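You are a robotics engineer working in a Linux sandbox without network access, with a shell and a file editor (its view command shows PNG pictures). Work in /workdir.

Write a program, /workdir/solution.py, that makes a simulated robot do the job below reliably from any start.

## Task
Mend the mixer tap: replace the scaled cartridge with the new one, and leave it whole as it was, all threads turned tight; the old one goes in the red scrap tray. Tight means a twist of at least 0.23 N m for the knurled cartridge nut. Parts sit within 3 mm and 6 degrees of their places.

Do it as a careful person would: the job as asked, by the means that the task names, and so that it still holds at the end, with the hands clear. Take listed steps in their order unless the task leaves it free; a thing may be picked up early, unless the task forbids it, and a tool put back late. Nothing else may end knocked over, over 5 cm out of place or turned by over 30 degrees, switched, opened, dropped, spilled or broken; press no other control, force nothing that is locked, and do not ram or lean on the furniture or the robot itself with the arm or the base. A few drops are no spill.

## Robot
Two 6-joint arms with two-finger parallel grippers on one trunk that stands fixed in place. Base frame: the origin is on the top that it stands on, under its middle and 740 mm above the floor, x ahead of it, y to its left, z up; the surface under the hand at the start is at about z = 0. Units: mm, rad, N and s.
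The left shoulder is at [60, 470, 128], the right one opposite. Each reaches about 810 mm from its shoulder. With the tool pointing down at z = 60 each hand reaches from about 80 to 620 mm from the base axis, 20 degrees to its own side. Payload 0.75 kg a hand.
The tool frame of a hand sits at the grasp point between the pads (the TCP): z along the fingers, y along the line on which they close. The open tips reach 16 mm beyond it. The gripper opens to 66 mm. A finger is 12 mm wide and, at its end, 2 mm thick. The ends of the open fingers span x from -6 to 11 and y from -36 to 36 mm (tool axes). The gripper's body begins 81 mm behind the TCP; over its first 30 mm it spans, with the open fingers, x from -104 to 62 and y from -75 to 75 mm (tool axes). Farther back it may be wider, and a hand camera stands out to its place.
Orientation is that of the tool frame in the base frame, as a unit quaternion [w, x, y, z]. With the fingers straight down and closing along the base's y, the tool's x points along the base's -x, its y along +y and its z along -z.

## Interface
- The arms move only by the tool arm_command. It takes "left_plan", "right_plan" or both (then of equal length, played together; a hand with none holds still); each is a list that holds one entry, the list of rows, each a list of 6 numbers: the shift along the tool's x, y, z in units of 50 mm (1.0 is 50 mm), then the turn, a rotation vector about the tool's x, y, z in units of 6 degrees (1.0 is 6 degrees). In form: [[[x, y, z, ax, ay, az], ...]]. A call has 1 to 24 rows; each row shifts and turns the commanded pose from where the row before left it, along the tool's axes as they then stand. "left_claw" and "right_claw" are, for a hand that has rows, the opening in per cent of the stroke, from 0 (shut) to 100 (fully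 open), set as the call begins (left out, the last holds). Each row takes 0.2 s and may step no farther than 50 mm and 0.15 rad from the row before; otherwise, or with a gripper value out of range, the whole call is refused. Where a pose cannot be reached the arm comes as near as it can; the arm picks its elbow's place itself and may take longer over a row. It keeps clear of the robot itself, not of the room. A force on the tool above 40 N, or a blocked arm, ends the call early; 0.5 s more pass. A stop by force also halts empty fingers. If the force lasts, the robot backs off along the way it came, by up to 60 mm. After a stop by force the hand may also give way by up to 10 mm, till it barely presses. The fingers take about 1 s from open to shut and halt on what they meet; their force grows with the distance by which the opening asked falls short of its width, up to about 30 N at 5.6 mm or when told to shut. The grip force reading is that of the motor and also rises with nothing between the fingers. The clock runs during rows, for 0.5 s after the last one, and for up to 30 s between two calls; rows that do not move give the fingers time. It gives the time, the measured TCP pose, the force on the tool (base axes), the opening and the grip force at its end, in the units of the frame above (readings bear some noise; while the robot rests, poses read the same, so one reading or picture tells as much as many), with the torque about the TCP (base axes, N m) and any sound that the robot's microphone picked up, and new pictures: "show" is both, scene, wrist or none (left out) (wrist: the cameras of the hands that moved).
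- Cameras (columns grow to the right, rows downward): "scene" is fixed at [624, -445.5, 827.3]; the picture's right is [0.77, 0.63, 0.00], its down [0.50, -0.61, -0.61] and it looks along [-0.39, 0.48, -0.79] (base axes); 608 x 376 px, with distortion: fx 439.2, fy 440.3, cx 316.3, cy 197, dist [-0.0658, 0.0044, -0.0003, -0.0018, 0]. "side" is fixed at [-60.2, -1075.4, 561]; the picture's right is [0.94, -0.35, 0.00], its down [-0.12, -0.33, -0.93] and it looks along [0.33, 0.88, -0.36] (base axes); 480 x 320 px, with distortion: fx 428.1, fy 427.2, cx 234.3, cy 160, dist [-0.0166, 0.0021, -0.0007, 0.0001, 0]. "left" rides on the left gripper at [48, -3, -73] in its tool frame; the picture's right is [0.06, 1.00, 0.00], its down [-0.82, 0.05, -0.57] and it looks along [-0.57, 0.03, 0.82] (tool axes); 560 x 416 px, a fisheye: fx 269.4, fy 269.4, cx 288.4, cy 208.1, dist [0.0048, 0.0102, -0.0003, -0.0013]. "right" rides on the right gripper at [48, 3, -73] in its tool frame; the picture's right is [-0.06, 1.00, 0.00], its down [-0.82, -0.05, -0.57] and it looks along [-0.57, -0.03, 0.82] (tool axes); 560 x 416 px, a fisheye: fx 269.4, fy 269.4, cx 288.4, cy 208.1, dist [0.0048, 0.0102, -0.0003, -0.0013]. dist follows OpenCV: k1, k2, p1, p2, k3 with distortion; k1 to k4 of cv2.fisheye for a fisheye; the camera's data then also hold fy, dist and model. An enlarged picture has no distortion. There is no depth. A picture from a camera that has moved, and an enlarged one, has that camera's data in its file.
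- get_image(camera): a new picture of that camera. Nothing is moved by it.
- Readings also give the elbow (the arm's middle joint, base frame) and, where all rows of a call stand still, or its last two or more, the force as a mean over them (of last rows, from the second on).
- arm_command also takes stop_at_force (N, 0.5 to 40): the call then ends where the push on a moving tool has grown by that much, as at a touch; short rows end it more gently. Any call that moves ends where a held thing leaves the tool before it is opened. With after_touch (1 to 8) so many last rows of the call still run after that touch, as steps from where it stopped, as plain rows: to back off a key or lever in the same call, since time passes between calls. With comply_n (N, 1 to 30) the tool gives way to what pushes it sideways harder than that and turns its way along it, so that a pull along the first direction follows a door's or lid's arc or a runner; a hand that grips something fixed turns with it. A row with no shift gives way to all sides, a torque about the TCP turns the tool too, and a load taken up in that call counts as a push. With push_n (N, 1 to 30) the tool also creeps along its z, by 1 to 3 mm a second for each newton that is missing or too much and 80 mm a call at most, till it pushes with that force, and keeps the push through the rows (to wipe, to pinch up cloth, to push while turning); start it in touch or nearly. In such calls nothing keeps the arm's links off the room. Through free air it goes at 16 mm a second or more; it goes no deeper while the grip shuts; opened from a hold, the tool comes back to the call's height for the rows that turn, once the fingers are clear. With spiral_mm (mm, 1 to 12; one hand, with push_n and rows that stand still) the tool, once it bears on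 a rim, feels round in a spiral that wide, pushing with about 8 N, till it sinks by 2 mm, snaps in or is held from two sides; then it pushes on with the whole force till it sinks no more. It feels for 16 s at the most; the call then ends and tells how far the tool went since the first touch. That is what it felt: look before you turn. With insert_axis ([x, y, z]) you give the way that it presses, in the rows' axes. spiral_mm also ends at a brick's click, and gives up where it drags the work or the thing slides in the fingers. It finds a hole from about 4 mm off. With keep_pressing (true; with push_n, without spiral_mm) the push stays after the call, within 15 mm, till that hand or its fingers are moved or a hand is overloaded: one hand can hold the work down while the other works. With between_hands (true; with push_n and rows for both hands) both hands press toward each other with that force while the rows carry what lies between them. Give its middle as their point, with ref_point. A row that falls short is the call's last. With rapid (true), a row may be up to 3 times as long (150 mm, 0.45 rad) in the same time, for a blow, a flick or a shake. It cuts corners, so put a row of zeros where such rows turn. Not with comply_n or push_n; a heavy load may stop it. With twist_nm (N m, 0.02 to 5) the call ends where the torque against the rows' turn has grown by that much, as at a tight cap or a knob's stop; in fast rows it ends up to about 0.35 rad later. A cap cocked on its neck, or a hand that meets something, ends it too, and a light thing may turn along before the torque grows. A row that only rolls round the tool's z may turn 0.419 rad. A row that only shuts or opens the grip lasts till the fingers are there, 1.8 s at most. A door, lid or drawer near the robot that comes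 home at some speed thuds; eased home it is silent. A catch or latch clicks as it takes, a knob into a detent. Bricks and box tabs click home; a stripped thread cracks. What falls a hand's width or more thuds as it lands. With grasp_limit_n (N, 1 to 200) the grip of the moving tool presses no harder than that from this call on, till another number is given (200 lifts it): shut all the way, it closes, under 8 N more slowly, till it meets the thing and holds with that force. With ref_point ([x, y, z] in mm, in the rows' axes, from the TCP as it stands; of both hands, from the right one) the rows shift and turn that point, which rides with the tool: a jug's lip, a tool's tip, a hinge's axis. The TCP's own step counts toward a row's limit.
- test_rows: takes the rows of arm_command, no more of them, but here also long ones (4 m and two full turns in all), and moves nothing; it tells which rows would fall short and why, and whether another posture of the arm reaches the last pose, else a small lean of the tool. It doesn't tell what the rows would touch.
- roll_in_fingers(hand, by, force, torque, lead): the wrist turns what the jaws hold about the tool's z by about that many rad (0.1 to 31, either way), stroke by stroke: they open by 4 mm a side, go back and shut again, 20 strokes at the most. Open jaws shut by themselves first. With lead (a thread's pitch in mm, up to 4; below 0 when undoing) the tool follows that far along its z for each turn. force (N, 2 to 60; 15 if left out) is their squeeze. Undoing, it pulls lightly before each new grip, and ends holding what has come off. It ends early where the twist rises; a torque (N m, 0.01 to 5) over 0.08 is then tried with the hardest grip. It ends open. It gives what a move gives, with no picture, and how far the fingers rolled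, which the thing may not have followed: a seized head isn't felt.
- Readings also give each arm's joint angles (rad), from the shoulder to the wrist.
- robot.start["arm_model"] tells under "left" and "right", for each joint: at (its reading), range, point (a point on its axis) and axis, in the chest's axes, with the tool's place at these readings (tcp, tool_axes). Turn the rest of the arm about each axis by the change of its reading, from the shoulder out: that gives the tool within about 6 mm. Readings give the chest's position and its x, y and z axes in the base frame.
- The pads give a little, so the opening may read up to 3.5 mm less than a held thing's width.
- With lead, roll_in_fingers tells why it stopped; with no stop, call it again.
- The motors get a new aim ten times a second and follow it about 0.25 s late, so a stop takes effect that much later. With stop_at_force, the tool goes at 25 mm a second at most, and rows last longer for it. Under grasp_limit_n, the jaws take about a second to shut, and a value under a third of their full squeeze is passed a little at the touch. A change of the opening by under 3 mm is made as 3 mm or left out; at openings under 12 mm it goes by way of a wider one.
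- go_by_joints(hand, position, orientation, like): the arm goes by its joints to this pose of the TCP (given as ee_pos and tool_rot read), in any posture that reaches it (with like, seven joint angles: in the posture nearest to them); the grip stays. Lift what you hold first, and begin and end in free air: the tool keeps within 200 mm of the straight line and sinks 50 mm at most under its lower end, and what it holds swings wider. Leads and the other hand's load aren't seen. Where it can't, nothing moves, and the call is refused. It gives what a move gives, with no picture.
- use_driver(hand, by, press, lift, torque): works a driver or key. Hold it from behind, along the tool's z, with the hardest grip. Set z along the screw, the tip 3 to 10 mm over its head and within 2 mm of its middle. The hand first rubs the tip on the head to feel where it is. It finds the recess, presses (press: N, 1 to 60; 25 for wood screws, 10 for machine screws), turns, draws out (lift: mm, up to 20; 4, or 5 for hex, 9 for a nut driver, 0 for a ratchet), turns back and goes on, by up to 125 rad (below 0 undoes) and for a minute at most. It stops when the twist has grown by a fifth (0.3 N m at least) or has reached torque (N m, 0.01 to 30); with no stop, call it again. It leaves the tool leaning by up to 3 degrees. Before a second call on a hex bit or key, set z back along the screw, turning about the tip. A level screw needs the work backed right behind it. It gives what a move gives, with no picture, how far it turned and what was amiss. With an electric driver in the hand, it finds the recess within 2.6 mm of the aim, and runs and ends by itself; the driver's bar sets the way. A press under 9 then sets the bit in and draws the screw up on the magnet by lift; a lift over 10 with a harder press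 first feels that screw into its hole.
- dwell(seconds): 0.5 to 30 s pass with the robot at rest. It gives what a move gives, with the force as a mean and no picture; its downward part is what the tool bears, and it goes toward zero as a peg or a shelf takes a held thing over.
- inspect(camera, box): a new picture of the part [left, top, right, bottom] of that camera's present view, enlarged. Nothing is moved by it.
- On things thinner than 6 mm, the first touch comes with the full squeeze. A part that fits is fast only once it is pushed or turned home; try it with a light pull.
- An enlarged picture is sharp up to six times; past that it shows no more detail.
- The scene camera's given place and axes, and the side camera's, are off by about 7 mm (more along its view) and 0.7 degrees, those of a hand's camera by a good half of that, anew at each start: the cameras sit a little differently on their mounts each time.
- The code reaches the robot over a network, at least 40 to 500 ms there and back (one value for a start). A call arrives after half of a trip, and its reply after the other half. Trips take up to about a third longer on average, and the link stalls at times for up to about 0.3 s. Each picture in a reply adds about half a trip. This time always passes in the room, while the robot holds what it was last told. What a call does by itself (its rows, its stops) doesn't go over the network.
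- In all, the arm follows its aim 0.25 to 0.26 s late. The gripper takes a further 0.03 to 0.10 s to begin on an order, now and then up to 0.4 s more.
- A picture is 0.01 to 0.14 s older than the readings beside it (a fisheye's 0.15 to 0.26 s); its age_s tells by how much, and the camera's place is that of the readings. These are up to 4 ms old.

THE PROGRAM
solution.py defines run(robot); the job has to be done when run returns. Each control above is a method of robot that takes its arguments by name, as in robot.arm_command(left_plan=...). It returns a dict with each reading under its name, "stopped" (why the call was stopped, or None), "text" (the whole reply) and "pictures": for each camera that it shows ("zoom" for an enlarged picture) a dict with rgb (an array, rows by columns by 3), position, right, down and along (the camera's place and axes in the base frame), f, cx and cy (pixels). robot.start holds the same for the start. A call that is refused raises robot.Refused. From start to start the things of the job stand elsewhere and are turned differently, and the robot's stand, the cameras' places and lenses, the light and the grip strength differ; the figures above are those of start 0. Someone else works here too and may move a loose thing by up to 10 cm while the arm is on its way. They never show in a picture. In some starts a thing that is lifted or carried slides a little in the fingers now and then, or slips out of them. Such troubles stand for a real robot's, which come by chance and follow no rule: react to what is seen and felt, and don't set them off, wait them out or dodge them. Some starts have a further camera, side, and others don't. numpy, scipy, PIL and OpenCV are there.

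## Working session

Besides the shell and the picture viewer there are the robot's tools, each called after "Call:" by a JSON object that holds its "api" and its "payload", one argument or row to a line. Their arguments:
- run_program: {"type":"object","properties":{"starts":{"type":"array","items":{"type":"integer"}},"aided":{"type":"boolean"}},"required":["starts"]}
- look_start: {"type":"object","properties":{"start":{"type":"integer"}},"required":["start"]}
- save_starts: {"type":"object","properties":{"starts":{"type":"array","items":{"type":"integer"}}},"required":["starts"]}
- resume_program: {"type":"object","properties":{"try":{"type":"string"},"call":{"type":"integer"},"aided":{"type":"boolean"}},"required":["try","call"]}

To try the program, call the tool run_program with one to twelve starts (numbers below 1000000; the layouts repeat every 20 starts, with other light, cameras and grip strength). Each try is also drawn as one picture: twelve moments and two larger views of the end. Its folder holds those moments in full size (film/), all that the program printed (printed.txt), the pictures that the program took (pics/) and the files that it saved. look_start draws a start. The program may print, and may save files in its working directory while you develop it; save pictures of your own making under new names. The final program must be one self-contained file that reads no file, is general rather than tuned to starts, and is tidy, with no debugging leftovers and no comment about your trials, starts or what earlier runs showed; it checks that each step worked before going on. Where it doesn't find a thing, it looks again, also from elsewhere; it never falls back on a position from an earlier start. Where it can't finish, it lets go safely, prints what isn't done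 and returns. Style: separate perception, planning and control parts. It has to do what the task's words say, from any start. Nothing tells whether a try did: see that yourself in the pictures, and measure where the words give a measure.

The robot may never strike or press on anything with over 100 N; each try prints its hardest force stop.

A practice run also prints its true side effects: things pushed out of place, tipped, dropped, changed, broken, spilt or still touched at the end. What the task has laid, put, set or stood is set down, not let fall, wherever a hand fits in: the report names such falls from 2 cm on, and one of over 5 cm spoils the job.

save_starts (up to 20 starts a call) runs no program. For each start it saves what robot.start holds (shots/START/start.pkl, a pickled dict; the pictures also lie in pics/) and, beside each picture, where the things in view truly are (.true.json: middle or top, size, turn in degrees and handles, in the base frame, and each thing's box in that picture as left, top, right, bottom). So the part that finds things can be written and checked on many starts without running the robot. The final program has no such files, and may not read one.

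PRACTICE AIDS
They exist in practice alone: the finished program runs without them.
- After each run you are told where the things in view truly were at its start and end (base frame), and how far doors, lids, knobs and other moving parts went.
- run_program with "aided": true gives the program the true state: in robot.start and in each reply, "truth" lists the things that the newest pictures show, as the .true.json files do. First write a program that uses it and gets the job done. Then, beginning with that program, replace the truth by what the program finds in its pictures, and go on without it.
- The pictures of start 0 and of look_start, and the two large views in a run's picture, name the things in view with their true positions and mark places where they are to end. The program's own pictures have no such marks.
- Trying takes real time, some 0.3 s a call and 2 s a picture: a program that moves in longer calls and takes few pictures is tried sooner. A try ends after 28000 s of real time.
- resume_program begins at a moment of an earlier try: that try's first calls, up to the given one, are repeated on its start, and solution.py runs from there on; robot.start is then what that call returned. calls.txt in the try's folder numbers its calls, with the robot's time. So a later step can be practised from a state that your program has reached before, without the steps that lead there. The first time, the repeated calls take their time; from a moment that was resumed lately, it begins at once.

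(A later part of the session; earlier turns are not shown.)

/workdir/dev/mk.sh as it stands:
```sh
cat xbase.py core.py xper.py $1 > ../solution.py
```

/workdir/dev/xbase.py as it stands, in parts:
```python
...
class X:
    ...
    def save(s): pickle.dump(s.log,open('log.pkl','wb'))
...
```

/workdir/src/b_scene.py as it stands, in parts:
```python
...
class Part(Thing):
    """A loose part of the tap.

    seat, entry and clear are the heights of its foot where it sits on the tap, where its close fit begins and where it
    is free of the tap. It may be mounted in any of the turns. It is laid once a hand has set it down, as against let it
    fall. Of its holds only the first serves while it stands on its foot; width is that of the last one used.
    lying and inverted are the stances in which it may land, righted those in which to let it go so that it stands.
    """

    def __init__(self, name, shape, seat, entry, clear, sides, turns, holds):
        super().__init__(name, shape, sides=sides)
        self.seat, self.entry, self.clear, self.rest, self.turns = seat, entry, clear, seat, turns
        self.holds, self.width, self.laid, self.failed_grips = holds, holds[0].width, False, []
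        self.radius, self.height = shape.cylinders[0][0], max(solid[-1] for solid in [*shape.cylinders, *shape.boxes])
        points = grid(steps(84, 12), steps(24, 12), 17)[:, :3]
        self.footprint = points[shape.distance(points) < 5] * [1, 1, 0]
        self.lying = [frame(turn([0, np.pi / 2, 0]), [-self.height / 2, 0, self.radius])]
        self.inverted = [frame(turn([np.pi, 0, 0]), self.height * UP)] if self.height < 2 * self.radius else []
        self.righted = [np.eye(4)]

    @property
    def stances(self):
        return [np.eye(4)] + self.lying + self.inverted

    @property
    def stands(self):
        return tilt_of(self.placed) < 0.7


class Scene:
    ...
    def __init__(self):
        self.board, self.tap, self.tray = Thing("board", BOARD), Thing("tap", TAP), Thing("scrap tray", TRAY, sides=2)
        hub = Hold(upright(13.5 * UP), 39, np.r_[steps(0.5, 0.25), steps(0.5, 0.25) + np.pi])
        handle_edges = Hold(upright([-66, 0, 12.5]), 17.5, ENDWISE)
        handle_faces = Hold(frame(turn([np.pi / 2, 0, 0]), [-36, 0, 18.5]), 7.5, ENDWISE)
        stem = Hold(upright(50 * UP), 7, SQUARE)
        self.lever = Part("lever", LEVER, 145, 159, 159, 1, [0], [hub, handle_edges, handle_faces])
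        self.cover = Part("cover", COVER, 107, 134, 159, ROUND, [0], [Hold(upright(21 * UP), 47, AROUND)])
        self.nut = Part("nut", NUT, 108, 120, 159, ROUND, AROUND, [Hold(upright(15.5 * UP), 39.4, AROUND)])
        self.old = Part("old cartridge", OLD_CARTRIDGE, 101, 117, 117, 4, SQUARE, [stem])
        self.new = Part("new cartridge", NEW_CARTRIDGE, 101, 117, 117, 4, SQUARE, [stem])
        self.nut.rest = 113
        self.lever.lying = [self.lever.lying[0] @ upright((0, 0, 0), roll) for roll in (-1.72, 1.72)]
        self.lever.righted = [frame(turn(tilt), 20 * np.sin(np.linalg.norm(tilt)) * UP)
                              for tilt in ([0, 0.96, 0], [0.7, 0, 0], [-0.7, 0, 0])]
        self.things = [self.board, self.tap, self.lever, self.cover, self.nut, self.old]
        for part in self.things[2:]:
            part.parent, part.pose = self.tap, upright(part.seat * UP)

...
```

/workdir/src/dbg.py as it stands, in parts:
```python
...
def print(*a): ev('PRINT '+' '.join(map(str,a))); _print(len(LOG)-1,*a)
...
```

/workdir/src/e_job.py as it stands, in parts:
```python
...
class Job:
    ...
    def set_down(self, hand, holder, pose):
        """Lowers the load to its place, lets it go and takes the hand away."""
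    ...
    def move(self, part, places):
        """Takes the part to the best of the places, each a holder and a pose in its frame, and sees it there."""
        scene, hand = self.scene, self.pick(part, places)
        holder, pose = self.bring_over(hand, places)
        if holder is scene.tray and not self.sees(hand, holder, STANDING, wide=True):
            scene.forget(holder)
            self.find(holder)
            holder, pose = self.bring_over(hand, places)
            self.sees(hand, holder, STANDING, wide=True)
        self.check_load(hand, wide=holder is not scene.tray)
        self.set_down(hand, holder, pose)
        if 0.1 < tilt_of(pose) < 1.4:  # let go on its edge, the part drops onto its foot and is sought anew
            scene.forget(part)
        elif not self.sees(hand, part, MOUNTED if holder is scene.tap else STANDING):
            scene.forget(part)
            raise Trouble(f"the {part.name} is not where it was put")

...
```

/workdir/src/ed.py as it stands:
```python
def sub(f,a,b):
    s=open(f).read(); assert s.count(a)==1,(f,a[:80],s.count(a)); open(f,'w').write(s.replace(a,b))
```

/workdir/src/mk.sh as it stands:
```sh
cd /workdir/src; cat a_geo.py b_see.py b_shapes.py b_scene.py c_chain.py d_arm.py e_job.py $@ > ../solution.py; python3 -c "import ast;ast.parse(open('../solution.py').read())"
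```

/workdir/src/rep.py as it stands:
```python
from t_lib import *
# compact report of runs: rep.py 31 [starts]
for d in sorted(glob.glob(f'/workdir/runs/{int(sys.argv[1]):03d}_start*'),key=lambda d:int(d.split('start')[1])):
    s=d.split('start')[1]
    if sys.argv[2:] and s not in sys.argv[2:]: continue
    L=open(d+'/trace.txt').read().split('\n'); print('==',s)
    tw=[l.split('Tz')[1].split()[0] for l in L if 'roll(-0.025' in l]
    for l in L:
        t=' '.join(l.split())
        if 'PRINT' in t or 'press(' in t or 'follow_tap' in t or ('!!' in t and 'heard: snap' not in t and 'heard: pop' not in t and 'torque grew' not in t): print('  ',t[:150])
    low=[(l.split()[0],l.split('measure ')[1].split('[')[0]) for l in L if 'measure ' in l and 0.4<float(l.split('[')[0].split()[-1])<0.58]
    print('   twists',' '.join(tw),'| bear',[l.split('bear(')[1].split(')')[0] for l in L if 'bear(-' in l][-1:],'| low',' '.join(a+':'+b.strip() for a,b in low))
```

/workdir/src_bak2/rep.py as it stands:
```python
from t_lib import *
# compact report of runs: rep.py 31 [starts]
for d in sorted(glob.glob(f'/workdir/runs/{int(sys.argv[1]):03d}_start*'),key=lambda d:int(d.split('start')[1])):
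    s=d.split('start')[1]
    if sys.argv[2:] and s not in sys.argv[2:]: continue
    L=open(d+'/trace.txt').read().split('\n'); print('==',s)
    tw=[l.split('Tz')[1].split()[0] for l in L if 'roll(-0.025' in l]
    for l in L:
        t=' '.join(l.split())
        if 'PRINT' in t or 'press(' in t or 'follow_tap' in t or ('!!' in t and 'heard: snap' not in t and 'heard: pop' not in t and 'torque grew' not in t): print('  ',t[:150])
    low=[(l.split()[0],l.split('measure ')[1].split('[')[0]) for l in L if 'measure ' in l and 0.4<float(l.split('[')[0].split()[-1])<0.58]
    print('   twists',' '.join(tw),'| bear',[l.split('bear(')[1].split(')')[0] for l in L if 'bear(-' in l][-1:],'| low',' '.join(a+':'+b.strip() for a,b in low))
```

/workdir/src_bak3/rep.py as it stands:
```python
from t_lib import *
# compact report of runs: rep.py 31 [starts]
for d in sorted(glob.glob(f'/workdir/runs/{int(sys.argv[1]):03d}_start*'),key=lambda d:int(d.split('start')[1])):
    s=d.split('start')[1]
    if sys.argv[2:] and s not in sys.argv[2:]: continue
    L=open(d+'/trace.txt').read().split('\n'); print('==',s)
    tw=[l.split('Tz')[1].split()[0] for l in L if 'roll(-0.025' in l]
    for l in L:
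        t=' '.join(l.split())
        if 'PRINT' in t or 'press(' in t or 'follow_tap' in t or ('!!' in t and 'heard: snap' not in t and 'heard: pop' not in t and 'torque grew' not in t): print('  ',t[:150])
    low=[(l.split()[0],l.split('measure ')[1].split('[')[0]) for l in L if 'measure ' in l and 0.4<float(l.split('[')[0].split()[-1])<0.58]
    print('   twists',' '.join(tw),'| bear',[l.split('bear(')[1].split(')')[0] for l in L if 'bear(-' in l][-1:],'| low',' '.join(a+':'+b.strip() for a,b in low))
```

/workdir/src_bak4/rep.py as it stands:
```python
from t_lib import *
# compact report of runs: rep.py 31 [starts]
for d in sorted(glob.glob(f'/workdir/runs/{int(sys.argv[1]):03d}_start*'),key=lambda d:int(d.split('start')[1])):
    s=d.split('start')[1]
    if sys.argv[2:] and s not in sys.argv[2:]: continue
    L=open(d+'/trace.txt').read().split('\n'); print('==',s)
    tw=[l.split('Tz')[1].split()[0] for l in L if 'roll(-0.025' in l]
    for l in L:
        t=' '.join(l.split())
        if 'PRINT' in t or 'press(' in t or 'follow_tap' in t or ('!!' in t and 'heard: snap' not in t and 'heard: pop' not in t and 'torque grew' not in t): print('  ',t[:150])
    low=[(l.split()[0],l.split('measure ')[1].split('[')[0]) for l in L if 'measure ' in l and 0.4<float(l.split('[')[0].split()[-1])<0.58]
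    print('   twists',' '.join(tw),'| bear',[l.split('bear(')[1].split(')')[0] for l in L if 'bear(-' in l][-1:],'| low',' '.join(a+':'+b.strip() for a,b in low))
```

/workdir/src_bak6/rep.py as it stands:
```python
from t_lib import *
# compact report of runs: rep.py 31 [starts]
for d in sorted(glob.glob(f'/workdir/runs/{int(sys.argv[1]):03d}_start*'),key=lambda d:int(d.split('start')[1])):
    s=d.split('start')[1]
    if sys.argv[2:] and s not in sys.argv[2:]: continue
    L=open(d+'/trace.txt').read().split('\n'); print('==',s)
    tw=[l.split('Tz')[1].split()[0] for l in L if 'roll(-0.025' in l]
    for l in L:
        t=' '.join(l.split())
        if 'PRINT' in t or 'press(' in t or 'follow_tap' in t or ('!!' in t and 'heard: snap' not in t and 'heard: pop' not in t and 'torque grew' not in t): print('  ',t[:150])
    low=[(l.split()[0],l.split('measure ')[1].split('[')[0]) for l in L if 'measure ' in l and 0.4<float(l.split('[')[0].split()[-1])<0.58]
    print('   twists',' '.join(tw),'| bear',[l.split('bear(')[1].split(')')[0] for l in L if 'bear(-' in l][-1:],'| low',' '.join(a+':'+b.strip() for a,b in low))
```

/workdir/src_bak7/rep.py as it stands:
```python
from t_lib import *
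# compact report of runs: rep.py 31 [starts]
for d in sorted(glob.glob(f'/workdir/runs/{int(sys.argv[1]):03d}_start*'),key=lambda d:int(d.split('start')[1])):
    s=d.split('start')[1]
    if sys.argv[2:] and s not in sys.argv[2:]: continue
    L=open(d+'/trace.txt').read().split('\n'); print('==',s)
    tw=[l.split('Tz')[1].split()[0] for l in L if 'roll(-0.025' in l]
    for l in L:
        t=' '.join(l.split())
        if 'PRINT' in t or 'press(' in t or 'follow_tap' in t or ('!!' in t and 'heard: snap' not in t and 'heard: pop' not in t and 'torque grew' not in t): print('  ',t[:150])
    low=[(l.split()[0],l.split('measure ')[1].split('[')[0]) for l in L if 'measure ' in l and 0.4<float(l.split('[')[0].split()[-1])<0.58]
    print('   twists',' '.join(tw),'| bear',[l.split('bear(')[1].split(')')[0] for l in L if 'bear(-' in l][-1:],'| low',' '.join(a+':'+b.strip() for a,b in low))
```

```bash
cd /workdir/src; python3 - <<'E'
from ed import sub
sub('b_scene.py','self.nut.rest = 113','self.nut.rest, self.lever.rest = 113, 146')
sub('e_job.py','''        self.set_down(hand, holder, pose)
        if 0.1 <''','''        self.set_down(hand, holder, pose)
        if holder is not scene.tap:
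            part.pose = holder.placed @ pose
        if 0.1 <''')
sub('b_scene.py','''    is free of the tap. It may be mounted in any of the turns. It is laid once a hand has set it down, as against let it
    fall. Of its holds only the first serves while it stands on its foot; width is that of the last one used.
    lying and inverted are the stances in which it may land, righted those in which to let it go so that it stands.
''','''    is free of the tap; at rest it lies there before it is screwed or pressed home. It may be mounted in any of the
    turns. It is laid once a hand has set it down, as against let it fall. Of its holds only the first serves while it
    stands on its foot; width is that of the last one used. lying and inverted are the stances in which it may land,
    righted those in which to let it go so that it stands.
''')
E
grep -n "\.rest" *.py | grep -E "^(b_scene|e_job|c_chain|d_arm)" | cut -c1-170; awk 'length>120{print FILENAME": "FNR}' a_geo.py b_*.py c_chain.py d_arm.py e_job.py; sh mk.sh dbg.py; rm -rf ../src_bak8; cp -r ../src ../src_bak8
```

```text
b_scene.py:22:        self.seat, self.entry, self.clear, self.rest, self.turns = seat, entry, clear, seat, turns
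b_scene.py:54:        self.nut.rest, self.lever.rest = 113, 146
b_scene.py:75:        off = part.pose[:3, 3] - part.rest * UP
c_chain.py:26:        self.offsets, self.rest = np.zeros(6), np.zeros(6)
c_chain.py:36:        pose = nudged(frame(rotation, shift) @ self.tool, self.rest)
d_arm.py:50:        self.chain.rest = np.zeros(6)
d_arm.py:51:        self.chain.rest = gap(self.pose, self.chain.forward(self.joints)[0])
e_job.py:245:            if not hand.creep(goal(part.rest + 0.5), 3) and part.placed[2, 3] > part.rest + 2.5:
e_job.py:248:            if part.placed[2, 3] < part.rest + 3.5:
e_job.py:284:        nut.pose = upright(np.interp(self.wound, [0, THREAD], [nut.rest, nut.seat]) * UP)
e_job.py:326:        self.wound = min(self.wound, np.interp(nut.pose[2, 3] - 1.5, [nut.seat, nut.rest], [THREAD, 0]))
e_job.py:335:        nut.pose = upright(nut.rest * UP)
e_job.py:354:            if part is scene.nut and part.pose[2, 3] < part.rest + 1:
e_job.py:376:        part.pose = upright(part.rest * UP, yaw_of(part.pose))
```

Call:
{"api": "run_program", "payload": {
  "starts": [144,145,146,147,148,149,150,151,152,153,154,155]
}}

```text
start 144: the program ran to its end; ended at 812 s after 518 calls; force stops 0; side effects: none; picture: runs/058_start144/film.png
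truly, at the start (base frame, mm): new cartridge middle [268.0, 127.0, 38.0], turned -179.0 degrees; cartridge cover middle [270.0, -20.0, 124.0], turned -90.0 degrees; mixer lever middle [241.0, -20.0, 156.0], turned -90.0 degrees; mixer scrap top [205.0, -225.0, 13.0], turned -90.0 degrees; basin mixer tap middle [242.0, -20.0, 63.0], turned -90.0 degrees; grey work board middle [260.0, -20.0, 11.0], turned -90.0 degrees; red scrap tray middle [205.0, -225.0, 20.0], turned -90.0 degrees; tap leaflet middle [515.0, -146.0, 133.0], turned -91.0 degrees
truly, at the end (base frame, mm): new cartridge middle [270.0, -20.0, 130.0], turned 91.0 degrees; cartridge cover middle [269.0, -20.0, 124.0], turned -90.0 degrees; knurled cartridge nut middle [270.0, -21.0, 121.0], turned 145.0 degrees; mixer lever middle [241.0, -20.0, 156.0], turned -91.0 degrees; scaled cartridge middle [205.0, -224.0, 42.0], turned -120.0 degrees; mixer scrap top [205.0, -225.0, 13.0], turned -90.0 degrees; tap leaflet middle [515.0, -146.0, 133.0], turned -91.0 degrees; red scrap tray middle [205.0, -225.0, 20.0], turned -90.0 degrees
515 The tap is mended.
calls 519 pics 87 clock 811.6 real 1414 cpu 49

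start 145: the program ran to its end; ended at 726 s after 499 calls; force stops 1, the hardest at 40 N; side effects: none; picture: runs/058_start145/film.png
truly, at the start (base frame, mm): new cartridge middle [262.0, 220.0, 38.0], turned -61.0 degrees; cartridge cover middle [320.0, 30.0, 124.0], turned -90.0 degrees; mixer lever middle [291.0, 30.0, 156.0], turned -90.0 degrees; mixer scrap top [255.0, -175.0, 13.0], turned -90.0 degrees; basin mixer tap middle [292.0, 30.0, 63.0], turned -90.0 degrees; red scrap tray middle [255.0, -175.0, 20.0], turned -90.0 degrees; grey work board middle [310.0, 30.0, 11.0], turned -90.0 degrees; tap leaflet middle [574.0, -16.0, 133.0], turned -87.0 degrees
truly, at the end (base frame, mm): new cartridge middle [322.0, 31.0, 130.0], turned -92.0 degrees; cartridge cover middle [322.0, 31.0, 124.0], turned -90.0 degrees; mixer lever middle [293.0, 32.0, 156.0], turned -92.0 degrees; scaled cartridge middle [255.0, -173.0, 42.0], turned -150.0 degrees; mixer scrap top [255.0, -175.0, 13.0], turned -90.0 degrees; red scrap tray middle [255.0, -175.0, 20.0], turned -90.0 degrees
257 Trouble: the nut is not where it was
496 The tap is mended.
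calls 500 pics 91 clock 726.1 real 1317 cpu 53

start 146: the program ran to its end; ended at 750 s after 515 calls; force stops 0; side effects: none; picture: runs/058_start146/film.png
truly, at the start (base frame, mm): new cartridge middle [312.0, 222.0, 38.0], turned 139.0 degrees; cartridge cover middle [320.0, 30.0, 124.0], turned -90.0 degrees; mixer lever middle [291.0, 30.0, 156.0], turned -90.0 degrees; mixer scrap top [255.0, -175.0, 13.0], turned -90.0 degrees; red scrap tray middle [255.0, -175.0, 20.0], turned -90.0 degrees; basin mixer tap middle [292.0, 30.0, 63.0], turned -90.0 degrees; grey work board middle [310.0, 30.0, 11.0], turned -90.0 degrees; tap leaflet middle [587.0, -52.0, 133.0], turned -87.0 degrees
truly, at the end (base frame, mm): new cartridge middle [320.0, 31.0, 130.0], turned 89.0 degrees; cartridge cover middle [320.0, 31.0, 124.0], turned -90.0 degrees; mixer lever middle [291.0, 31.0, 156.0], turned -90.0 degrees; scaled cartridge middle [259.0, -178.0, 42.0], turned -124.0 degrees; mixer scrap top [255.0, -175.0, 13.0], turned -90.0 degrees; red scrap tray middle [255.0, -175.0, 20.0], turned -90.0 degrees; basin mixer tap middle [291.0, 31.0, 63.0], turned -90.0 degrees
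444 Trouble: the lever is not where it was
512 The tap is mended.
calls 516 pics 91 clock 750.1 real 1382 cpu 58

start 147: the program ran to its end; ended at 843 s after 525 calls; force stops 0; side effects: none; picture: runs/058_start147/film.png
truly, at the start (base frame, mm): new cartridge middle [414.0, 66.0, 38.0], turned -7.0 degrees; cartridge cover middle [320.0, 30.0, 124.0], turned -90.0 degrees; mixer lever middle [291.0, 30.0, 156.0], turned -90.0 degrees; mixer scrap top [255.0, -175.0, 13.0], turned -90.0 degrees; basin mixer tap middle [292.0, 30.0, 63.0], turned -90.0 degrees; red scrap tray middle [255.0, -175.0, 20.0], turned -90.0 degrees; grey work board middle [310.0, 30.0, 11.0], turned -90.0 degrees; tap leaflet middle [574.0, 52.0, 133.0], turned -93.0 degrees
truly, at the end (base frame, mm): new cartridge middle [319.0, 32.0, 130.0], turned 0.0 degrees; cartridge cover middle [319.0, 33.0, 124.0], turned -87.0 degrees; mixer lever middle [290.0, 32.0, 156.0], turned -90.0 degrees; scaled cartridge middle [254.0, -176.0, 42.0], turned -120.0 degrees; mixer scrap top [255.0, -174.0, 13.0], turned -90.0 degrees; red scrap tray middle [255.0, -174.0, 20.0], turned -90.0 degrees
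522 The tap is mended.
calls 526 pics 89 clock 843.2 real 1493 cpu 49

start 148: the program ran to its end; ended at 898 s after 504 calls; force stops 0; side effects: none; picture: runs/058_start148/film.png
truly, at the start (base frame, mm): new cartridge middle [403.0, 228.0, 38.0], turned 4.0 degrees; cartridge cover middle [370.0, 30.0, 124.0], turned -90.0 degrees; mixer lever middle [341.0, 30.0, 156.0], turned -90.0 degrees; mixer scrap top [305.0, -175.0, 13.0], turned -90.0 degrees; basin mixer tap middle [342.0, 30.0, 63.0], turned -90.0 degrees; red scrap tray middle [305.0, -175.0, 20.0], turned -90.0 degrees; grey work board middle [360.0, 30.0, 11.0], turned -90.0 degrees; tap leaflet middle [646.0, 16.0, 133.0], turned -89.0 degrees
truly, at the end (base frame, mm): new cartridge middle [369.0, 30.0, 130.0], turned -1.0 degrees; cartridge cover middle [369.0, 30.0, 124.0], turned -91.0 degrees; mixer lever middle [340.0, 31.0, 156.0], turned -91.0 degrees; scaled cartridge middle [309.0, -175.0, 42.0], turned -118.0 degrees; mixer scrap top [305.0, -175.0, 13.0], turned -90.0 degrees; red scrap tray middle [305.0, -175.0, 20.0], turned -90.0 degrees; basin mixer tap middle [340.0, 31.0, 63.0], turned -91.0 degrees
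501 The tap is mended.
calls 505 pics 87 clock 897.8 real 1534 cpu 48

start 149: the program ran to its end; ended at 831 s after 507 calls; force stops 1, the hardest at 40 N; side effects: none; picture: runs/058_start149/film.png
truly, at the start (base frame, mm): new cartridge middle [350.0, 163.0, 38.0], turned -45.0 degrees; cartridge cover middle [370.0, 30.0, 124.0], turned -90.0 degrees; mixer lever middle [341.0, 30.0, 156.0], turned -90.0 degrees; mixer scrap top [305.0, -175.0, 13.0], turned -90.0 degrees; basin mixer tap middle [342.0, 30.0, 63.0], turned -90.0 degrees; red scrap tray middle [305.0, -175.0, 20.0], turned -90.0 degrees; grey work board middle [360.0, 30.0, 11.0], turned -90.0 degrees; tap leaflet middle [626.0, 43.0, 133.0], turned -94.0 degrees
truly, at the end (base frame, mm): new cartridge middle [372.0, 32.0, 130.0], turned -89.0 degrees; cartridge cover middle [371.0, 32.0, 124.0], turned -90.0 degrees; mixer lever middle [343.0, 31.0, 156.0], turned -88.0 degrees; scaled cartridge middle [304.0, -174.0, 42.0], turned -119.0 degrees; mixer scrap top [305.0, -175.0, 13.0], turned -90.0 degrees; red scrap tray middle [305.0, -175.0, 20.0], turned -90.0 degrees; basin mixer tap middle [343.0, 31.0, 63.0], turned -89.0 degrees
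504 The tap is mended.
calls 508 pics 87 clock 831.3 real 1411 cpu 47

start 150: the program ran to its end; ended at 872 s after 532 calls; force stops 0; side effects: none; picture: runs/058_start150/film.png
truly, at the start (base frame, mm): new cartridge middle [298.0, 102.0, 38.0], turned -80.0 degrees; cartridge cover middle [320.0, -20.0, 124.0], turned -90.0 degrees; mixer lever middle [291.0, -20.0, 156.0], turned -90.0 degrees; mixer scrap top [255.0, -225.0, 13.0], turned -90.0 degrees; basin mixer tap middle [292.0, -20.0, 63.0], turned -90.0 degrees; red scrap tray middle [255.0, -225.0, 20.0], turned -90.0 degrees; grey work board middle [310.0, -20.0, 11.0], turned -90.0 degrees; tap leaflet middle [583.0, -63.0, 133.0], turned -90.0 degrees
truly, at the end (base frame, mm): new cartridge middle [321.0, -22.0, 130.0], turned -90.0 degrees; cartridge cover middle [321.0, -21.0, 124.0], turned -91.0 degrees; knurled cartridge nut middle [320.0, -21.0, 121.0], turned 67.0 degrees; mixer lever middle [291.0, -21.0, 156.0], turned -90.0 degrees; scaled cartridge middle [252.0, -229.0, 42.0], turned -150.0 degrees; mixer scrap top [255.0, -226.0, 13.0], turned -90.0 degrees; red scrap tray middle [255.0, -226.0, 20.0], turned -90.0 degrees; tap leaflet middle [583.0, -63.0, 133.0], turned -90.0 degrees; basin mixer tap middle [292.0, -21.0, 63.0], turned -91.0 degrees
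529 The tap is mended.
calls 533 pics 87 clock 871.8 real 1483 cpu 53

start 151: the program ran to its end; ended at 794 s after 505 calls; force stops 0; side effects: none; picture: runs/058_start151/film.png
truly, at the start (base frame, mm): new cartridge middle [207.0, 204.0, 38.0], turned -143.0 degrees; cartridge cover middle [220.0, -20.0, 124.0], turned -90.0 degrees; mixer lever middle [191.0, -20.0, 156.0], turned -90.0 degrees; mixer scrap top [155.0, -225.0, 13.0], turned -90.0 degrees; basin mixer tap middle [192.0, -20.0, 63.0], turned -90.0 degrees; grey work board middle [210.0, -20.0, 11.0], turned -90.0 degrees; tap leaflet middle [487.0, -27.0, 133.0], turned -87.0 degrees; red scrap tray middle [155.0, -225.0, 20.0], turned -90.0 degrees
truly, at the end (base frame, mm): new cartridge middle [220.0, -21.0, 130.0], turned 180.0 degrees; cartridge cover middle [220.0, -21.0, 124.0], turned -92.0 degrees; mixer lever middle [191.0, -21.0, 156.0], turned -89.0 degrees; scaled cartridge middle [154.0, -225.0, 42.0], turned 120.0 degrees; mixer scrap top [155.0, -225.0, 13.0], turned -90.0 degrees; red scrap tray middle [155.0, -225.0, 20.0], turned -90.0 degrees
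502 The tap is mended.
calls 506 pics 87 clock 794.3 real 1403 cpu 45

start 152: the program ran to its end; ended at 806 s after 520 calls; force stops 0; side effects: none; picture: runs/058_start152/film.png
truly, at the start (base frame, mm): new cartridge middle [375.0, 217.0, 38.0], turned 170.0 degrees; cartridge cover middle [320.0, 30.0, 124.0], turned -90.0 degrees; mixer lever middle [291.0, 30.0, 156.0], turned -90.0 degrees; mixer scrap top [255.0, -175.0, 13.0], turned -90.0 degrees; red scrap tray middle [255.0, -175.0, 20.0], turned -90.0 degrees; basin mixer tap middle [292.0, 30.0, 63.0], turned -90.0 degrees; grey work board middle [310.0, 30.0, 11.0], turned -90.0 degrees; tap leaflet middle [578.0, 24.0, 133.0], turned -89.0 degrees
truly, at the end (base frame, mm): new cartridge middle [322.0, 30.0, 130.0], turned 179.0 degrees; cartridge cover middle [322.0, 30.0, 124.0], turned -91.0 degrees; mixer lever middle [293.0, 31.0, 156.0], turned -92.0 degrees; scaled cartridge middle [256.0, -174.0, 42.0], turned -120.0 degrees; mixer scrap top [255.0, -175.0, 13.0], turned -90.0 degrees; red scrap tray middle [255.0, -175.0, 20.0], turned -90.0 degrees; basin mixer tap middle [294.0, 31.0, 63.0], turned -91.0 degrees
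517 The tap is mended.
calls 521 pics 87 clock 806.2 real 1452 cpu 48

start 153: the program ran to its end; ended at 1007 s after 537 calls; force stops 1, the hardest at 40 N; side effects: none; picture: runs/058_start153/film.png
truly, at the start (base frame, mm): new cartridge middle [410.0, 56.0, 38.0], turned 136.0 degrees; cartridge cover middle [320.0, 30.0, 124.0], turned -90.0 degrees; mixer lever middle [291.0, 30.0, 156.0], turned -90.0 degrees; mixer scrap top [255.0, -175.0, 13.0], turned -90.0 degrees; basin mixer tap middle [292.0, 30.0, 63.0], turned -90.0 degrees; red scrap tray middle [255.0, -175.0, 20.0], turned -90.0 degrees; grey work board middle [310.0, 30.0, 11.0], turned -90.0 degrees; tap leaflet middle [581.0, 38.0, 133.0], turned -90.0 degrees
truly, at the end (base frame, mm): new cartridge middle [321.0, 31.0, 130.0], turned -1.0 degrees; cartridge cover middle [321.0, 31.0, 124.0], turned -90.0 degrees; mixer lever middle [292.0, 31.0, 156.0], turned -92.0 degrees; scaled cartridge middle [255.0, -176.0, 42.0], turned -120.0 degrees; mixer scrap top [255.0, -175.0, 13.0], turned -90.0 degrees; red scrap tray middle [255.0, -175.0, 20.0], turned -90.0 degrees
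275 Trouble: the new cartridge does not sit in its place
281 Trouble: the new cartridge is not where it was
457 Trouble: the lever is not where it was
534 The tap is mended.
calls 538 pics 104 clock 1007.0 real 1706 cpu 108

start 154: the program ran to its end; ended at 902 s after 513 calls; force stops 1, the hardest at 40 N; side effects: none; picture: runs/058_start154/film.png
truly, at the start (base frame, mm): new cartridge middle [196.0, 178.0, 38.0], turned -100.0 degrees; cartridge cover middle [220.0, -20.0, 124.0], turned -90.0 degrees; mixer lever middle [191.0, -20.0, 156.0], turned -90.0 degrees; mixer scrap top [155.0, -225.0, 13.0], turned -90.0 degrees; basin mixer tap middle [192.0, -20.0, 63.0], turned -90.0 degrees; tap leaflet middle [481.0, 21.0, 133.0], turned -91.0 degrees; grey work board middle [210.0, -20.0, 11.0], turned -90.0 degrees; red scrap tray middle [155.0, -225.0, 20.0], turned -90.0 degrees
truly, at the end (base frame, mm): new cartridge middle [221.0, -21.0, 130.0], turned -91.0 degrees; cartridge cover middle [221.0, -21.0, 124.0], turned -90.0 degrees; mixer lever middle [192.0, -21.0, 156.0], turned -91.0 degrees; scaled cartridge middle [154.0, -222.0, 42.0], turned 2.0 degrees; mixer scrap top [155.0, -226.0, 13.0], turned -90.0 degrees; red scrap tray middle [155.0, -226.0, 20.0], turned -90.0 degrees
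510 The tap is mended.
calls 514 pics 87 clock 902.1 real 1568 cpu 50

start 155: the program ran to its end; ended at 950 s after 514 calls; force stops 1, the hardest at 40 N; side effects: none; picture: runs/058_start155/film.png
truly, at the start (base frame, mm): new cartridge middle [415.0, -1.0, 38.0], turned 121.0 degrees; cartridge cover middle [320.0, 30.0, 124.0], turned -90.0 degrees; mixer lever middle [291.0, 30.0, 156.0], turned -90.0 degrees; mixer scrap top [255.0, -175.0, 13.0], turned -90.0 degrees; basin mixer tap middle [292.0, 30.0, 63.0], turned -90.0 degrees; red scrap tray middle [255.0, -175.0, 20.0], turned -90.0 degrees; grey work board middle [310.0, 30.0, 11.0], turned -90.0 degrees; tap leaflet middle [585.0, 49.0, 133.0], turned -92.0 degrees
truly, at the end (base frame, mm): new cartridge middle [320.0, 31.0, 130.0], turned 89.0 degrees; cartridge cover middle [320.0, 31.0, 124.0], turned -90.0 degrees; mixer lever middle [291.0, 31.0, 156.0], turned -91.0 degrees; scaled cartridge middle [254.0, -174.0, 42.0], turned -119.0 degrees; mixer scrap top [255.0, -174.0, 13.0], turned -90.0 degrees; red scrap tray middle [255.0, -174.0, 20.0], turned -90.0 degrees
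511 The tap is mended.
calls 515 pics 91 clock 949.9 real 1582 cpu 56
```

```bash
cd /workdir/src; python3 rep.py 58 | cut -c1-210; for x in "145 nut 240 275" "146 lever 435 465" "153 new 235 300" "153 lever 448 480"; do set -- $x; echo "-- $x"; tr -s ' ' < ../runs/058_start$1/trace.txt | awk -v a=$3 -v b=$4 '$1>=a && $1<=b' | grep -E "measure $2|recognise|PRINT|!!" | grep -Ev "measure [a-z ]* 0\.[0-2]" | cut -c1-135; done
```

```text
== 144
   515 PRINT The tap is mended.
   twists 0.26 0.39 0.36 | bear ['-16'] | low 3:scrap tray 0.50 3:scrap tray 0.48
== 145
   257 PRINT Trouble: the nut is not where it was
   496 PRINT The tap is mended.
   twists 0.12 0.26 0.29 0.34 0.45 | bear ['-16'] | low 262:nut 0.44
== 146
   444 PRINT Trouble: the lever is not where it was
   512 PRINT The tap is mended.
   twists 0.25 0.24 0.22 0.20 0.15 0.29 0.36 0.40 | bear ['-16'] | low 3:scrap tray 0.55 449:lever 0.43 449:lever 0.44 449:lever 0.44
== 147
   522 PRINT The tap is mended.
   twists 0.26 0.41 0.40 | bear ['-20'] | low 3:scrap tray 0.45 6:new cartridge 0.53 6:new cartridge 0.45 6:new cartridge 0.49 269:new cartridge 0.44
== 148
   501 PRINT The tap is mended.
   twists 0.15 0.23 0.31 0.34 0.42 | bear ['-16'] | low 
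== 149
   504 PRINT The tap is mended.
   twists 0.23 0.43 0.40 | bear ['-16'] | low 6:new cartridge 0.41
== 150
   2 follow_tap(camera)
   5 follow_tap(camera)
   529 PRINT The tap is mended.
   twists 0.15 0.24 0.33 0.37 0.42 | bear ['-18'] | low 2:tap 0.50 2:tap 0.50 5:tap 0.47 5:tap 0.47
== 151
   502 PRINT The tap is mended.
   twists 0.13 0.33 0.38 0.41 | bear ['-12'] | low 3:scrap tray 0.49 3:scrap tray 0.48
== 152
   50 follow_tap(camera)
   517 PRINT The tap is mended.
   twists 0.19 0.35 0.37 0.50 | bear ['-18'] | low 50:tap 0.54
== 153
   2 follow_tap(camera)
   275 PRINT Trouble: the new cartridge does not sit in its place
   281 PRINT Trouble: the new cartridge is not where it was
   457 PRINT Trouble: the lever is not where it was
   534 PRINT The tap is mended.
   twists 0.22 0.35 0.38 | bear ['-18'] | low 2:tap 0.56 3:scrap tray 0.50 3:scrap tray 0.50 3:scrap tray 0.50 7:new cartridge 0.44 7:new cartridge 0.45 7:new cartridge 0.44 275:new cartridge 0.54 286:new cartr
== 154
   510 PRINT The tap is mended.
   twists 0.15 0.35 0.43 | bear ['-18'] | low 3:scrap tray 0.48 3:scrap tray 0.47
== 155
   2 follow_tap(camera)
   5 follow_tap(camera)
   511 PRINT The tap is mended.
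   twists 0.17 0.30 0.35 0.40 | bear ['-20'] | low 5:tap 0.57 5:tap 0.57 11:new cartridge 0.44 11:new cartridge 0.42
-- 145 nut 240 275
257 PRINT Trouble: the nut is not where it was
262 measure nut 0.78 [-27.5 136.2 9. ] y-0 t0.0 d[ 0.5 0.2 0. 0. 0. -0. ]
262 measure nut 0.30 [-40.7 135.4 29. ] y11 t90.0 d[0. 0. 0. 0. 0. 0.]
262 measure nut 0.44 [-26. 136. 35.] y0 t180.0 d[0. 0. 0. 0. 0. 0.]
262 recognise(camera,nut) [-36. 132. 25.] True
266 measure nut 0.69 [-27. 136. 9.] y-0 t0.0 d[ 0.5 -0.2 0. 0. 0. -0. ]
270 measure nut 0.82 [-27.1 136.7 9. ] y-0 t0.0 d[-0.1 0.6 0. 0. 0. 0. ]
-- 146 lever 435 465
444 PRINT Trouble: the lever is not where it was
449 measure lever 0.88 [-27.1 294.7 9. ] y0 t0.0 d[-0.1 -0.5 0. 0. 0. 51.7]
449 measure lever 0.72 [-27.1 294.7 9. ] y10 t0.0 d[ 0.5 -0.2 0. 0. 0. 129.8]
449 measure lever 0.59 [-27.1 294.7 9. ] y-143 t0.0 d[ 0.7 -0.3 0. 0. 0. 5.7]
449 measure lever 0.30 [ -3.3 308. 29. ] y-170 t90.0 d[0. 0. 0. 0. 0. 0.]
449 measure lever 0.30 [-16.2 307.2 29. ] y-33 t90.0 d[0. 0. 0. 0. 0. 0.]
449 measure lever 0.43 [-27. 295.3 31. ] y0 t180.0 d[0. 0. 0. 0. 0. 0.]
449 measure lever 0.44 [-26.2 294.6 31. ] y0 t180.0 d[0. 0. 0. 0. 0. 0.]
449 measure lever 0.44 [-27.2 295.6 31. ] y0 t180.0 d[0. 0. 0. 0. 0. 0.]
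449 recognise(camera,lever) [ -9. 306. 25.] True
453 measure lever 0.74 [-27.5 294.3 9. ] y-1 t0.0 d[-0.4 -0.5 0. 0. 0. -1. ]
457 measure lever 0.75 [-27.5 294.1 9. ] y-0 t0.0 d[ 0.1 -0.2 0. 0. 0. 0.2]
-- 153 new 235 300
238 measure new cartridge 0.93 [90.1 24.7 9. ] y-43 t0.0 d[-0. -0.2 0. 0. 0. 0.5]
251 measure new cartridge 0.89 [ 4.4 0.8 136.9] y180 t1.1 d[-1.2 0.2 3.9 -0.1 -0.3 0. ] inhand [ 1.8 0.1 12.8]
255 measure new cartridge 0.82 [ 2.5 -1. 127.5] y179 t0.3 d[-0.1 0.1 -0.1 -0.1 -0.2 -0. ] inhand [ 1.9 0.1 12.7]
275 measure new cartridge 0.54 [ 3.6 -3.1 109. ] y178 t0.3 d[-0.2 -2.8 6.7 -0.5 0.5 -1.8]
275 PRINT Trouble: the new cartridge does not sit in its place
281 measure new cartridge 0.39 [ 1.9 -3.6 109. ] y178 t0.3 d[0. 0. 0. 0. 0. 0.]
281 PRINT Trouble: the new cartridge is not where it was
286 measure new cartridge 0.45 [ 2.1 0.4 109. ] y178 t16.2 d[0. 0. 0. 0. 0. 0.]
286 measure new cartridge 0.41 [ 2.1 0.4 109. ] y178 t11.5 d[0. 0. 0. 0. 0. 0.]
286 measure new cartridge 0.43 [ 2.1 0.4 109. ] y178 t11.5 d[0. 0. 0. 0. 0. 0.]
286 measure new cartridge 0.80 [ 1.9 0.4 101.7] y-180 t0.8 d[-0.2 -0. -7.3 -0.7 -0.4 2.6]
286 measure new cartridge 0.36 [ 2.1 0.4 109. ] y178 t11.5 d[0. 0. 0. 0. 0. 0.]
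286 measure new cartridge 0.36 [ 2.1 0.4 109. ] y178 t16.2 d[0. 0. 0. 0. 0. 0.]
286 measure new cartridge 0.41 [ 2.1 0.4 109. ] y178 t11.5 d[0. 0. 0. 0. 0. 0.]
286 measure new cartridge 0.39 [ 2.1 0.4 109. ] y178 t16.2 d[0. 0. 0. 0. 0. 0.]
-- 153 lever 448 480
457 PRINT Trouble: the lever is not where it was
462 recognise(camera,lever) [12. 75. 25.] False
463 recognise(camera,lever) [-39. 75. 25.] False
464 measure lever 0.55 [ 38.1 251.5 9. ] y-15 t0.0 d[0.4 0.1 0. 0. 0. 2.1]
464 measure lever 0.55 [ 38.1 251.6 9. ] y-15 t0.0 d[-0.3 -0.7 0. 0. 0. -3.6]
464 measure lever 0.55 [ 37.9 251.1 9. ] y-16 t0.0 d[1.2 0.4 0. 0. 0. 6.4]
464 measure lever 0.42 [ 32.6 231.5 29. ] y-24 t90.0 d[0. 0. 0. 0. 0. 0.]
464 measure lever 0.31 [ 40.7 260.2 29. ] y-16 t90.0 d[0. 0. 0. 0. 0. 0.]
464 measure lever 0.49 [ 39.7 253.4 31. ] y0 t180.0 d[0. 0. 0. 0. 0. 0.]
464 measure lever 0.33 [ 36.7 250.7 31. ] y0 t180.0 d[0. 0. 0. 0. 0. 0.]
464 measure lever 0.37 [ 42.4 256.2 31. ] y0 t180.0 d[0. 0. 0. 0. 0. 0.]
464 recognise(camera,lever) [ 42. 264. 25.] False
468 measure lever 0.34 [-9.3 55. 29. ] y-170 t90.0 d[0. 0. 0. 0. 0. 0.]
468 measure lever 0.39 [-10. 54.2 29. ] y-164 t90.0 d[0. 0. 0. 0. 0. 0.]
468 recognise(camera,lever) [15. 75. 25.] False
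469 recognise(camera,lever) [57. 45. 25.] False
470 measure lever 0.36 [25.8 88.2 29. ] y13 t90.0 d[0. 0. 0. 0. 0. 0.]
470 recognise(camera,lever) [-36. 75. 25.] False
474 measure lever 0.84 [ 39.9 251.2 9. ] y-15 t0.0 d[-0.8 -0.2 0. 0. 0. 1.7]
474 measure lever 0.85 [ 40. 251.3 9. ] y-15 t0.0 d[-1.4 -1. 0. 0. 0. -4. ]
474 measure lever 0.85 [ 39.9 251.2 9. ] y-15 t0.0 d[0.2 0.5 0. 0. 0. 7.4]
474 measure lever 0.37 [ 37.4 250.1 29. ] y-18 t90.0 d[0. 0. 0. 0. 0. 0.]
474 measure lever 0.31 [ 42.9 267.4 29. ] y1 t90.0 d[0. 0. 0. 0. 0. 0.]
474 measure lever 0.53 [ 40.8 248.9 31. ] y0 t180.0 d[ 0.1 -0.6 0. 0. -0. 0.2]
474 measure lever 0.51 [ 42. 251.7 31. ] y0 t180.0 d[ 0.6 -0.6 0. 0. 0. -2.6]
474 measure lever 0.67 [ 39.9 251.5 31. ] y0 t180.0 d[ 1.5 -0.6 0. -0. 0. 13.9]
474 recognise(camera,lever) [ 45. 258. 25.] True
478 measure lever 0.69 [ 38.8 250.6 9. ] y-16 t0.0 d[-1.1 -0.7 0. 0. 0. -0.1]
```

```bash
cd /workdir/src; cat sh.py; tr -s ' ' < ../runs/058_start153/trace.txt | awk '$1>=255 && $1<=290' | cut -c1-200 | grep -v "measure new cartridge 0.[34]"; python3 sh.py 3 420 58_153:275,281,286
```

```text
from t_lib import *
# usage: sh.py cols width run:i,i,ir run:i ...
cols=int(sys.argv[1]); w=int(sys.argv[2]); ims=[]; L=[]
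for a in sys.argv[3:]:
    n,I=a.split(':'); R=Run(n); I=I.split(',')
    if I==['z']: I=[str(i) for i,l in enumerate(R.LOG) if l[0]=='inspect']
    ims+=[R.show(int(i.strip('r')),w,'r' in i) for i in I]; L+=[n+':'+i for i in I]
mont(ims,cols,w,labels=L)
255 locate z b 1.00/45 t 0.74/261 d[ 0. 0.1 -0.1 -0.1 -0.1 -0.1] tap [ 3. -0.4] -0.7
255 measure new cartridge 0.82 [ 2.5 -1. 127.5] y179 t0.3 d[-0.1 0.1 -0.1 -0.1 -0.2 -0. ] inhand [ 1.9 0.1 12.7]
262 creep [ 3. -0.4 120. ] True: 0.8/7/0.3 0.6/4/0.2 0.9/2/0.3 0.8/2/0.3 0.6/-2/0.3 0.6/-2/0.3 0.6/-1/0.6 0.2/-1/0.6
268 creep [ 3. -0.4 101.5] True: 0.2/17/0.6 0.2/14/0.6 1.4/12/0.8 0.4/12/0.6 0.7/8/0.6 0.5/4/0.7 0.8/1/0.7
269 set_fingers(32) -> 31.8 at [ 2.9 1.6 165.2]
272 creep [ 2.9 1.6 183.2] True: 0.0/-18/0.0 1.6/-15/0.3 1.6/-5/0.5 1.4/-1/0.9
273 creep [ 3.3 3. 204.1] True: 0.0/-22/0.0 0.8/2/0.9
275 locate z b 0.51/19 t 0.76/318 d[-0.9 1.1 -0.2 -0.4 -0.3 0.1] tap [ 3. -0.4] -0.7
275 measure new cartridge 0.54 [ 3.6 -3.1 109. ] y178 t0.3 d[-0.2 -2.8 6.7 -0.5 0.5 -1.8]
275 PRINT Trouble: the new cartridge does not sit in its place
275 recover()
276 set_fingers(56.8) -> 56.8 at [ 1.9 4.1 207.6]
276 stand_up(new cartridge)
276 move(new cartridge)
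276 pick(new cartridge)
276 approach(left hand,new cartridge,w7 z[ 0. 0.1 -1. ])
278 travel(left hand,[ 3.5 -5. 208.3],32) miss [ 0.3 -0.6 -0.3 -0.2 -0.2 0.1] q [ 1.03 0.52 0.9 0.04 1.63 -0.6 ]
281 locate W b 1.00/135 t 0.81/642 d[-3.4 -0.9 0.6 0.1 -0.4 -0. ] tap [ 1.4 -0.9] -0.8
281 PRINT Trouble: the new cartridge is not where it was
281 recover()
282 set_fingers(56.8) -> 56.8 at [ 0.4 -5.3 208.2]
282 stand_up(new cartridge)
282 seek_on_tap(left hand,new cartridge)
283 travel(left hand,[ 1.4 -0.9 215. ]) miss [-0.9 -0.7 -1.5 -0. 0.2 0. ] q [ 1.04 0.29 1.26 -0.03 1.24 0. ]
286 locate W b 0.98/217 t 0.81/490 d[ 0.6 1.4 -0. 0.1 0.1 -0.2] tap [2.1 0.4] -0.8
286 measure new cartridge 0.28 [ 2.1 0.4 109. ] y178 t16.2 d[0. 0. 0. 0. 0. 0.]
286 measure new cartridge 0.80 [ 1.9 0.4 101.7] y-180 t0.8 d[-0.2 -0. -7.3 -0.7 -0.4 2.6]
286 stand_up(nut)
286 move(nut)
286 pick(nut)
286 approach(left hand,nut,w39 z[ 0. 0. -1.])
288 travel(left hand,[-37.3 258.2 88.5],64.4) miss [-0.1 1.6 0.2 -0.1 0.1 0.1] q [ 0.7 -0.11 2.18 -0.03 1.06 0.17]
```

View /workdir/v/a.png

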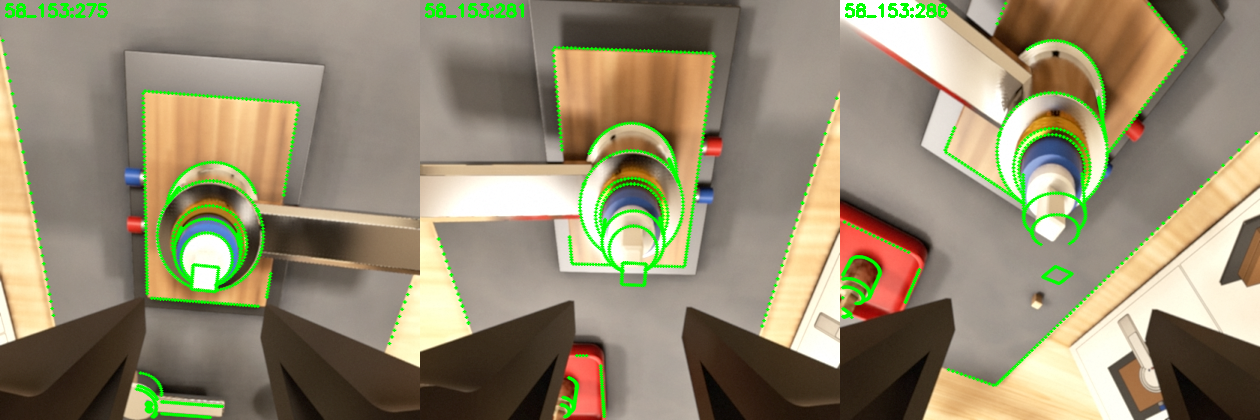

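```bash
cd /workdir; ls runs/058_start153/film runs/058_start153/pics | head -30; python3 - <<'E'
from PIL import Image
import glob
f=sorted(glob.glob('/workdir/runs/058_start153/film/*'))
a=Image.open(f[0]).convert('RGB'); print(f[0],a.size)
s=[Image.open(p).convert('RGB') for p in ('/workdir/start0/pics/000_right.png',)]
W=Image.new('RGB',(a.width+s[0].width,max(a.height,s[0].height))); W.paste(a,(0,0)); W.paste(s[0],(a.width,0)); W.save('/workdir/v/a.png')
E
```

```text
runs/058_start153/film:
00_0s.png
01_44s.png
02_88s.png
03_112s.png
04_164s.png
05_233s.png
06_325s.png
07_452s.png
08_627s.png
09_737s.png
10_870s.png
11_1007s.png

runs/058_start153/pics:
000_left.json
000_left.png
000_right.json
000_right.png
000_scene.json
000_scene.png
000_side.json
000_side.png
003_left.json
003_left.png
004_zoom.json
004_zoom.png
005_zoom.json
005_zoom.png
008_left.json
/workdir/runs/058_start153/film/00_0s.png (640, 400)
```

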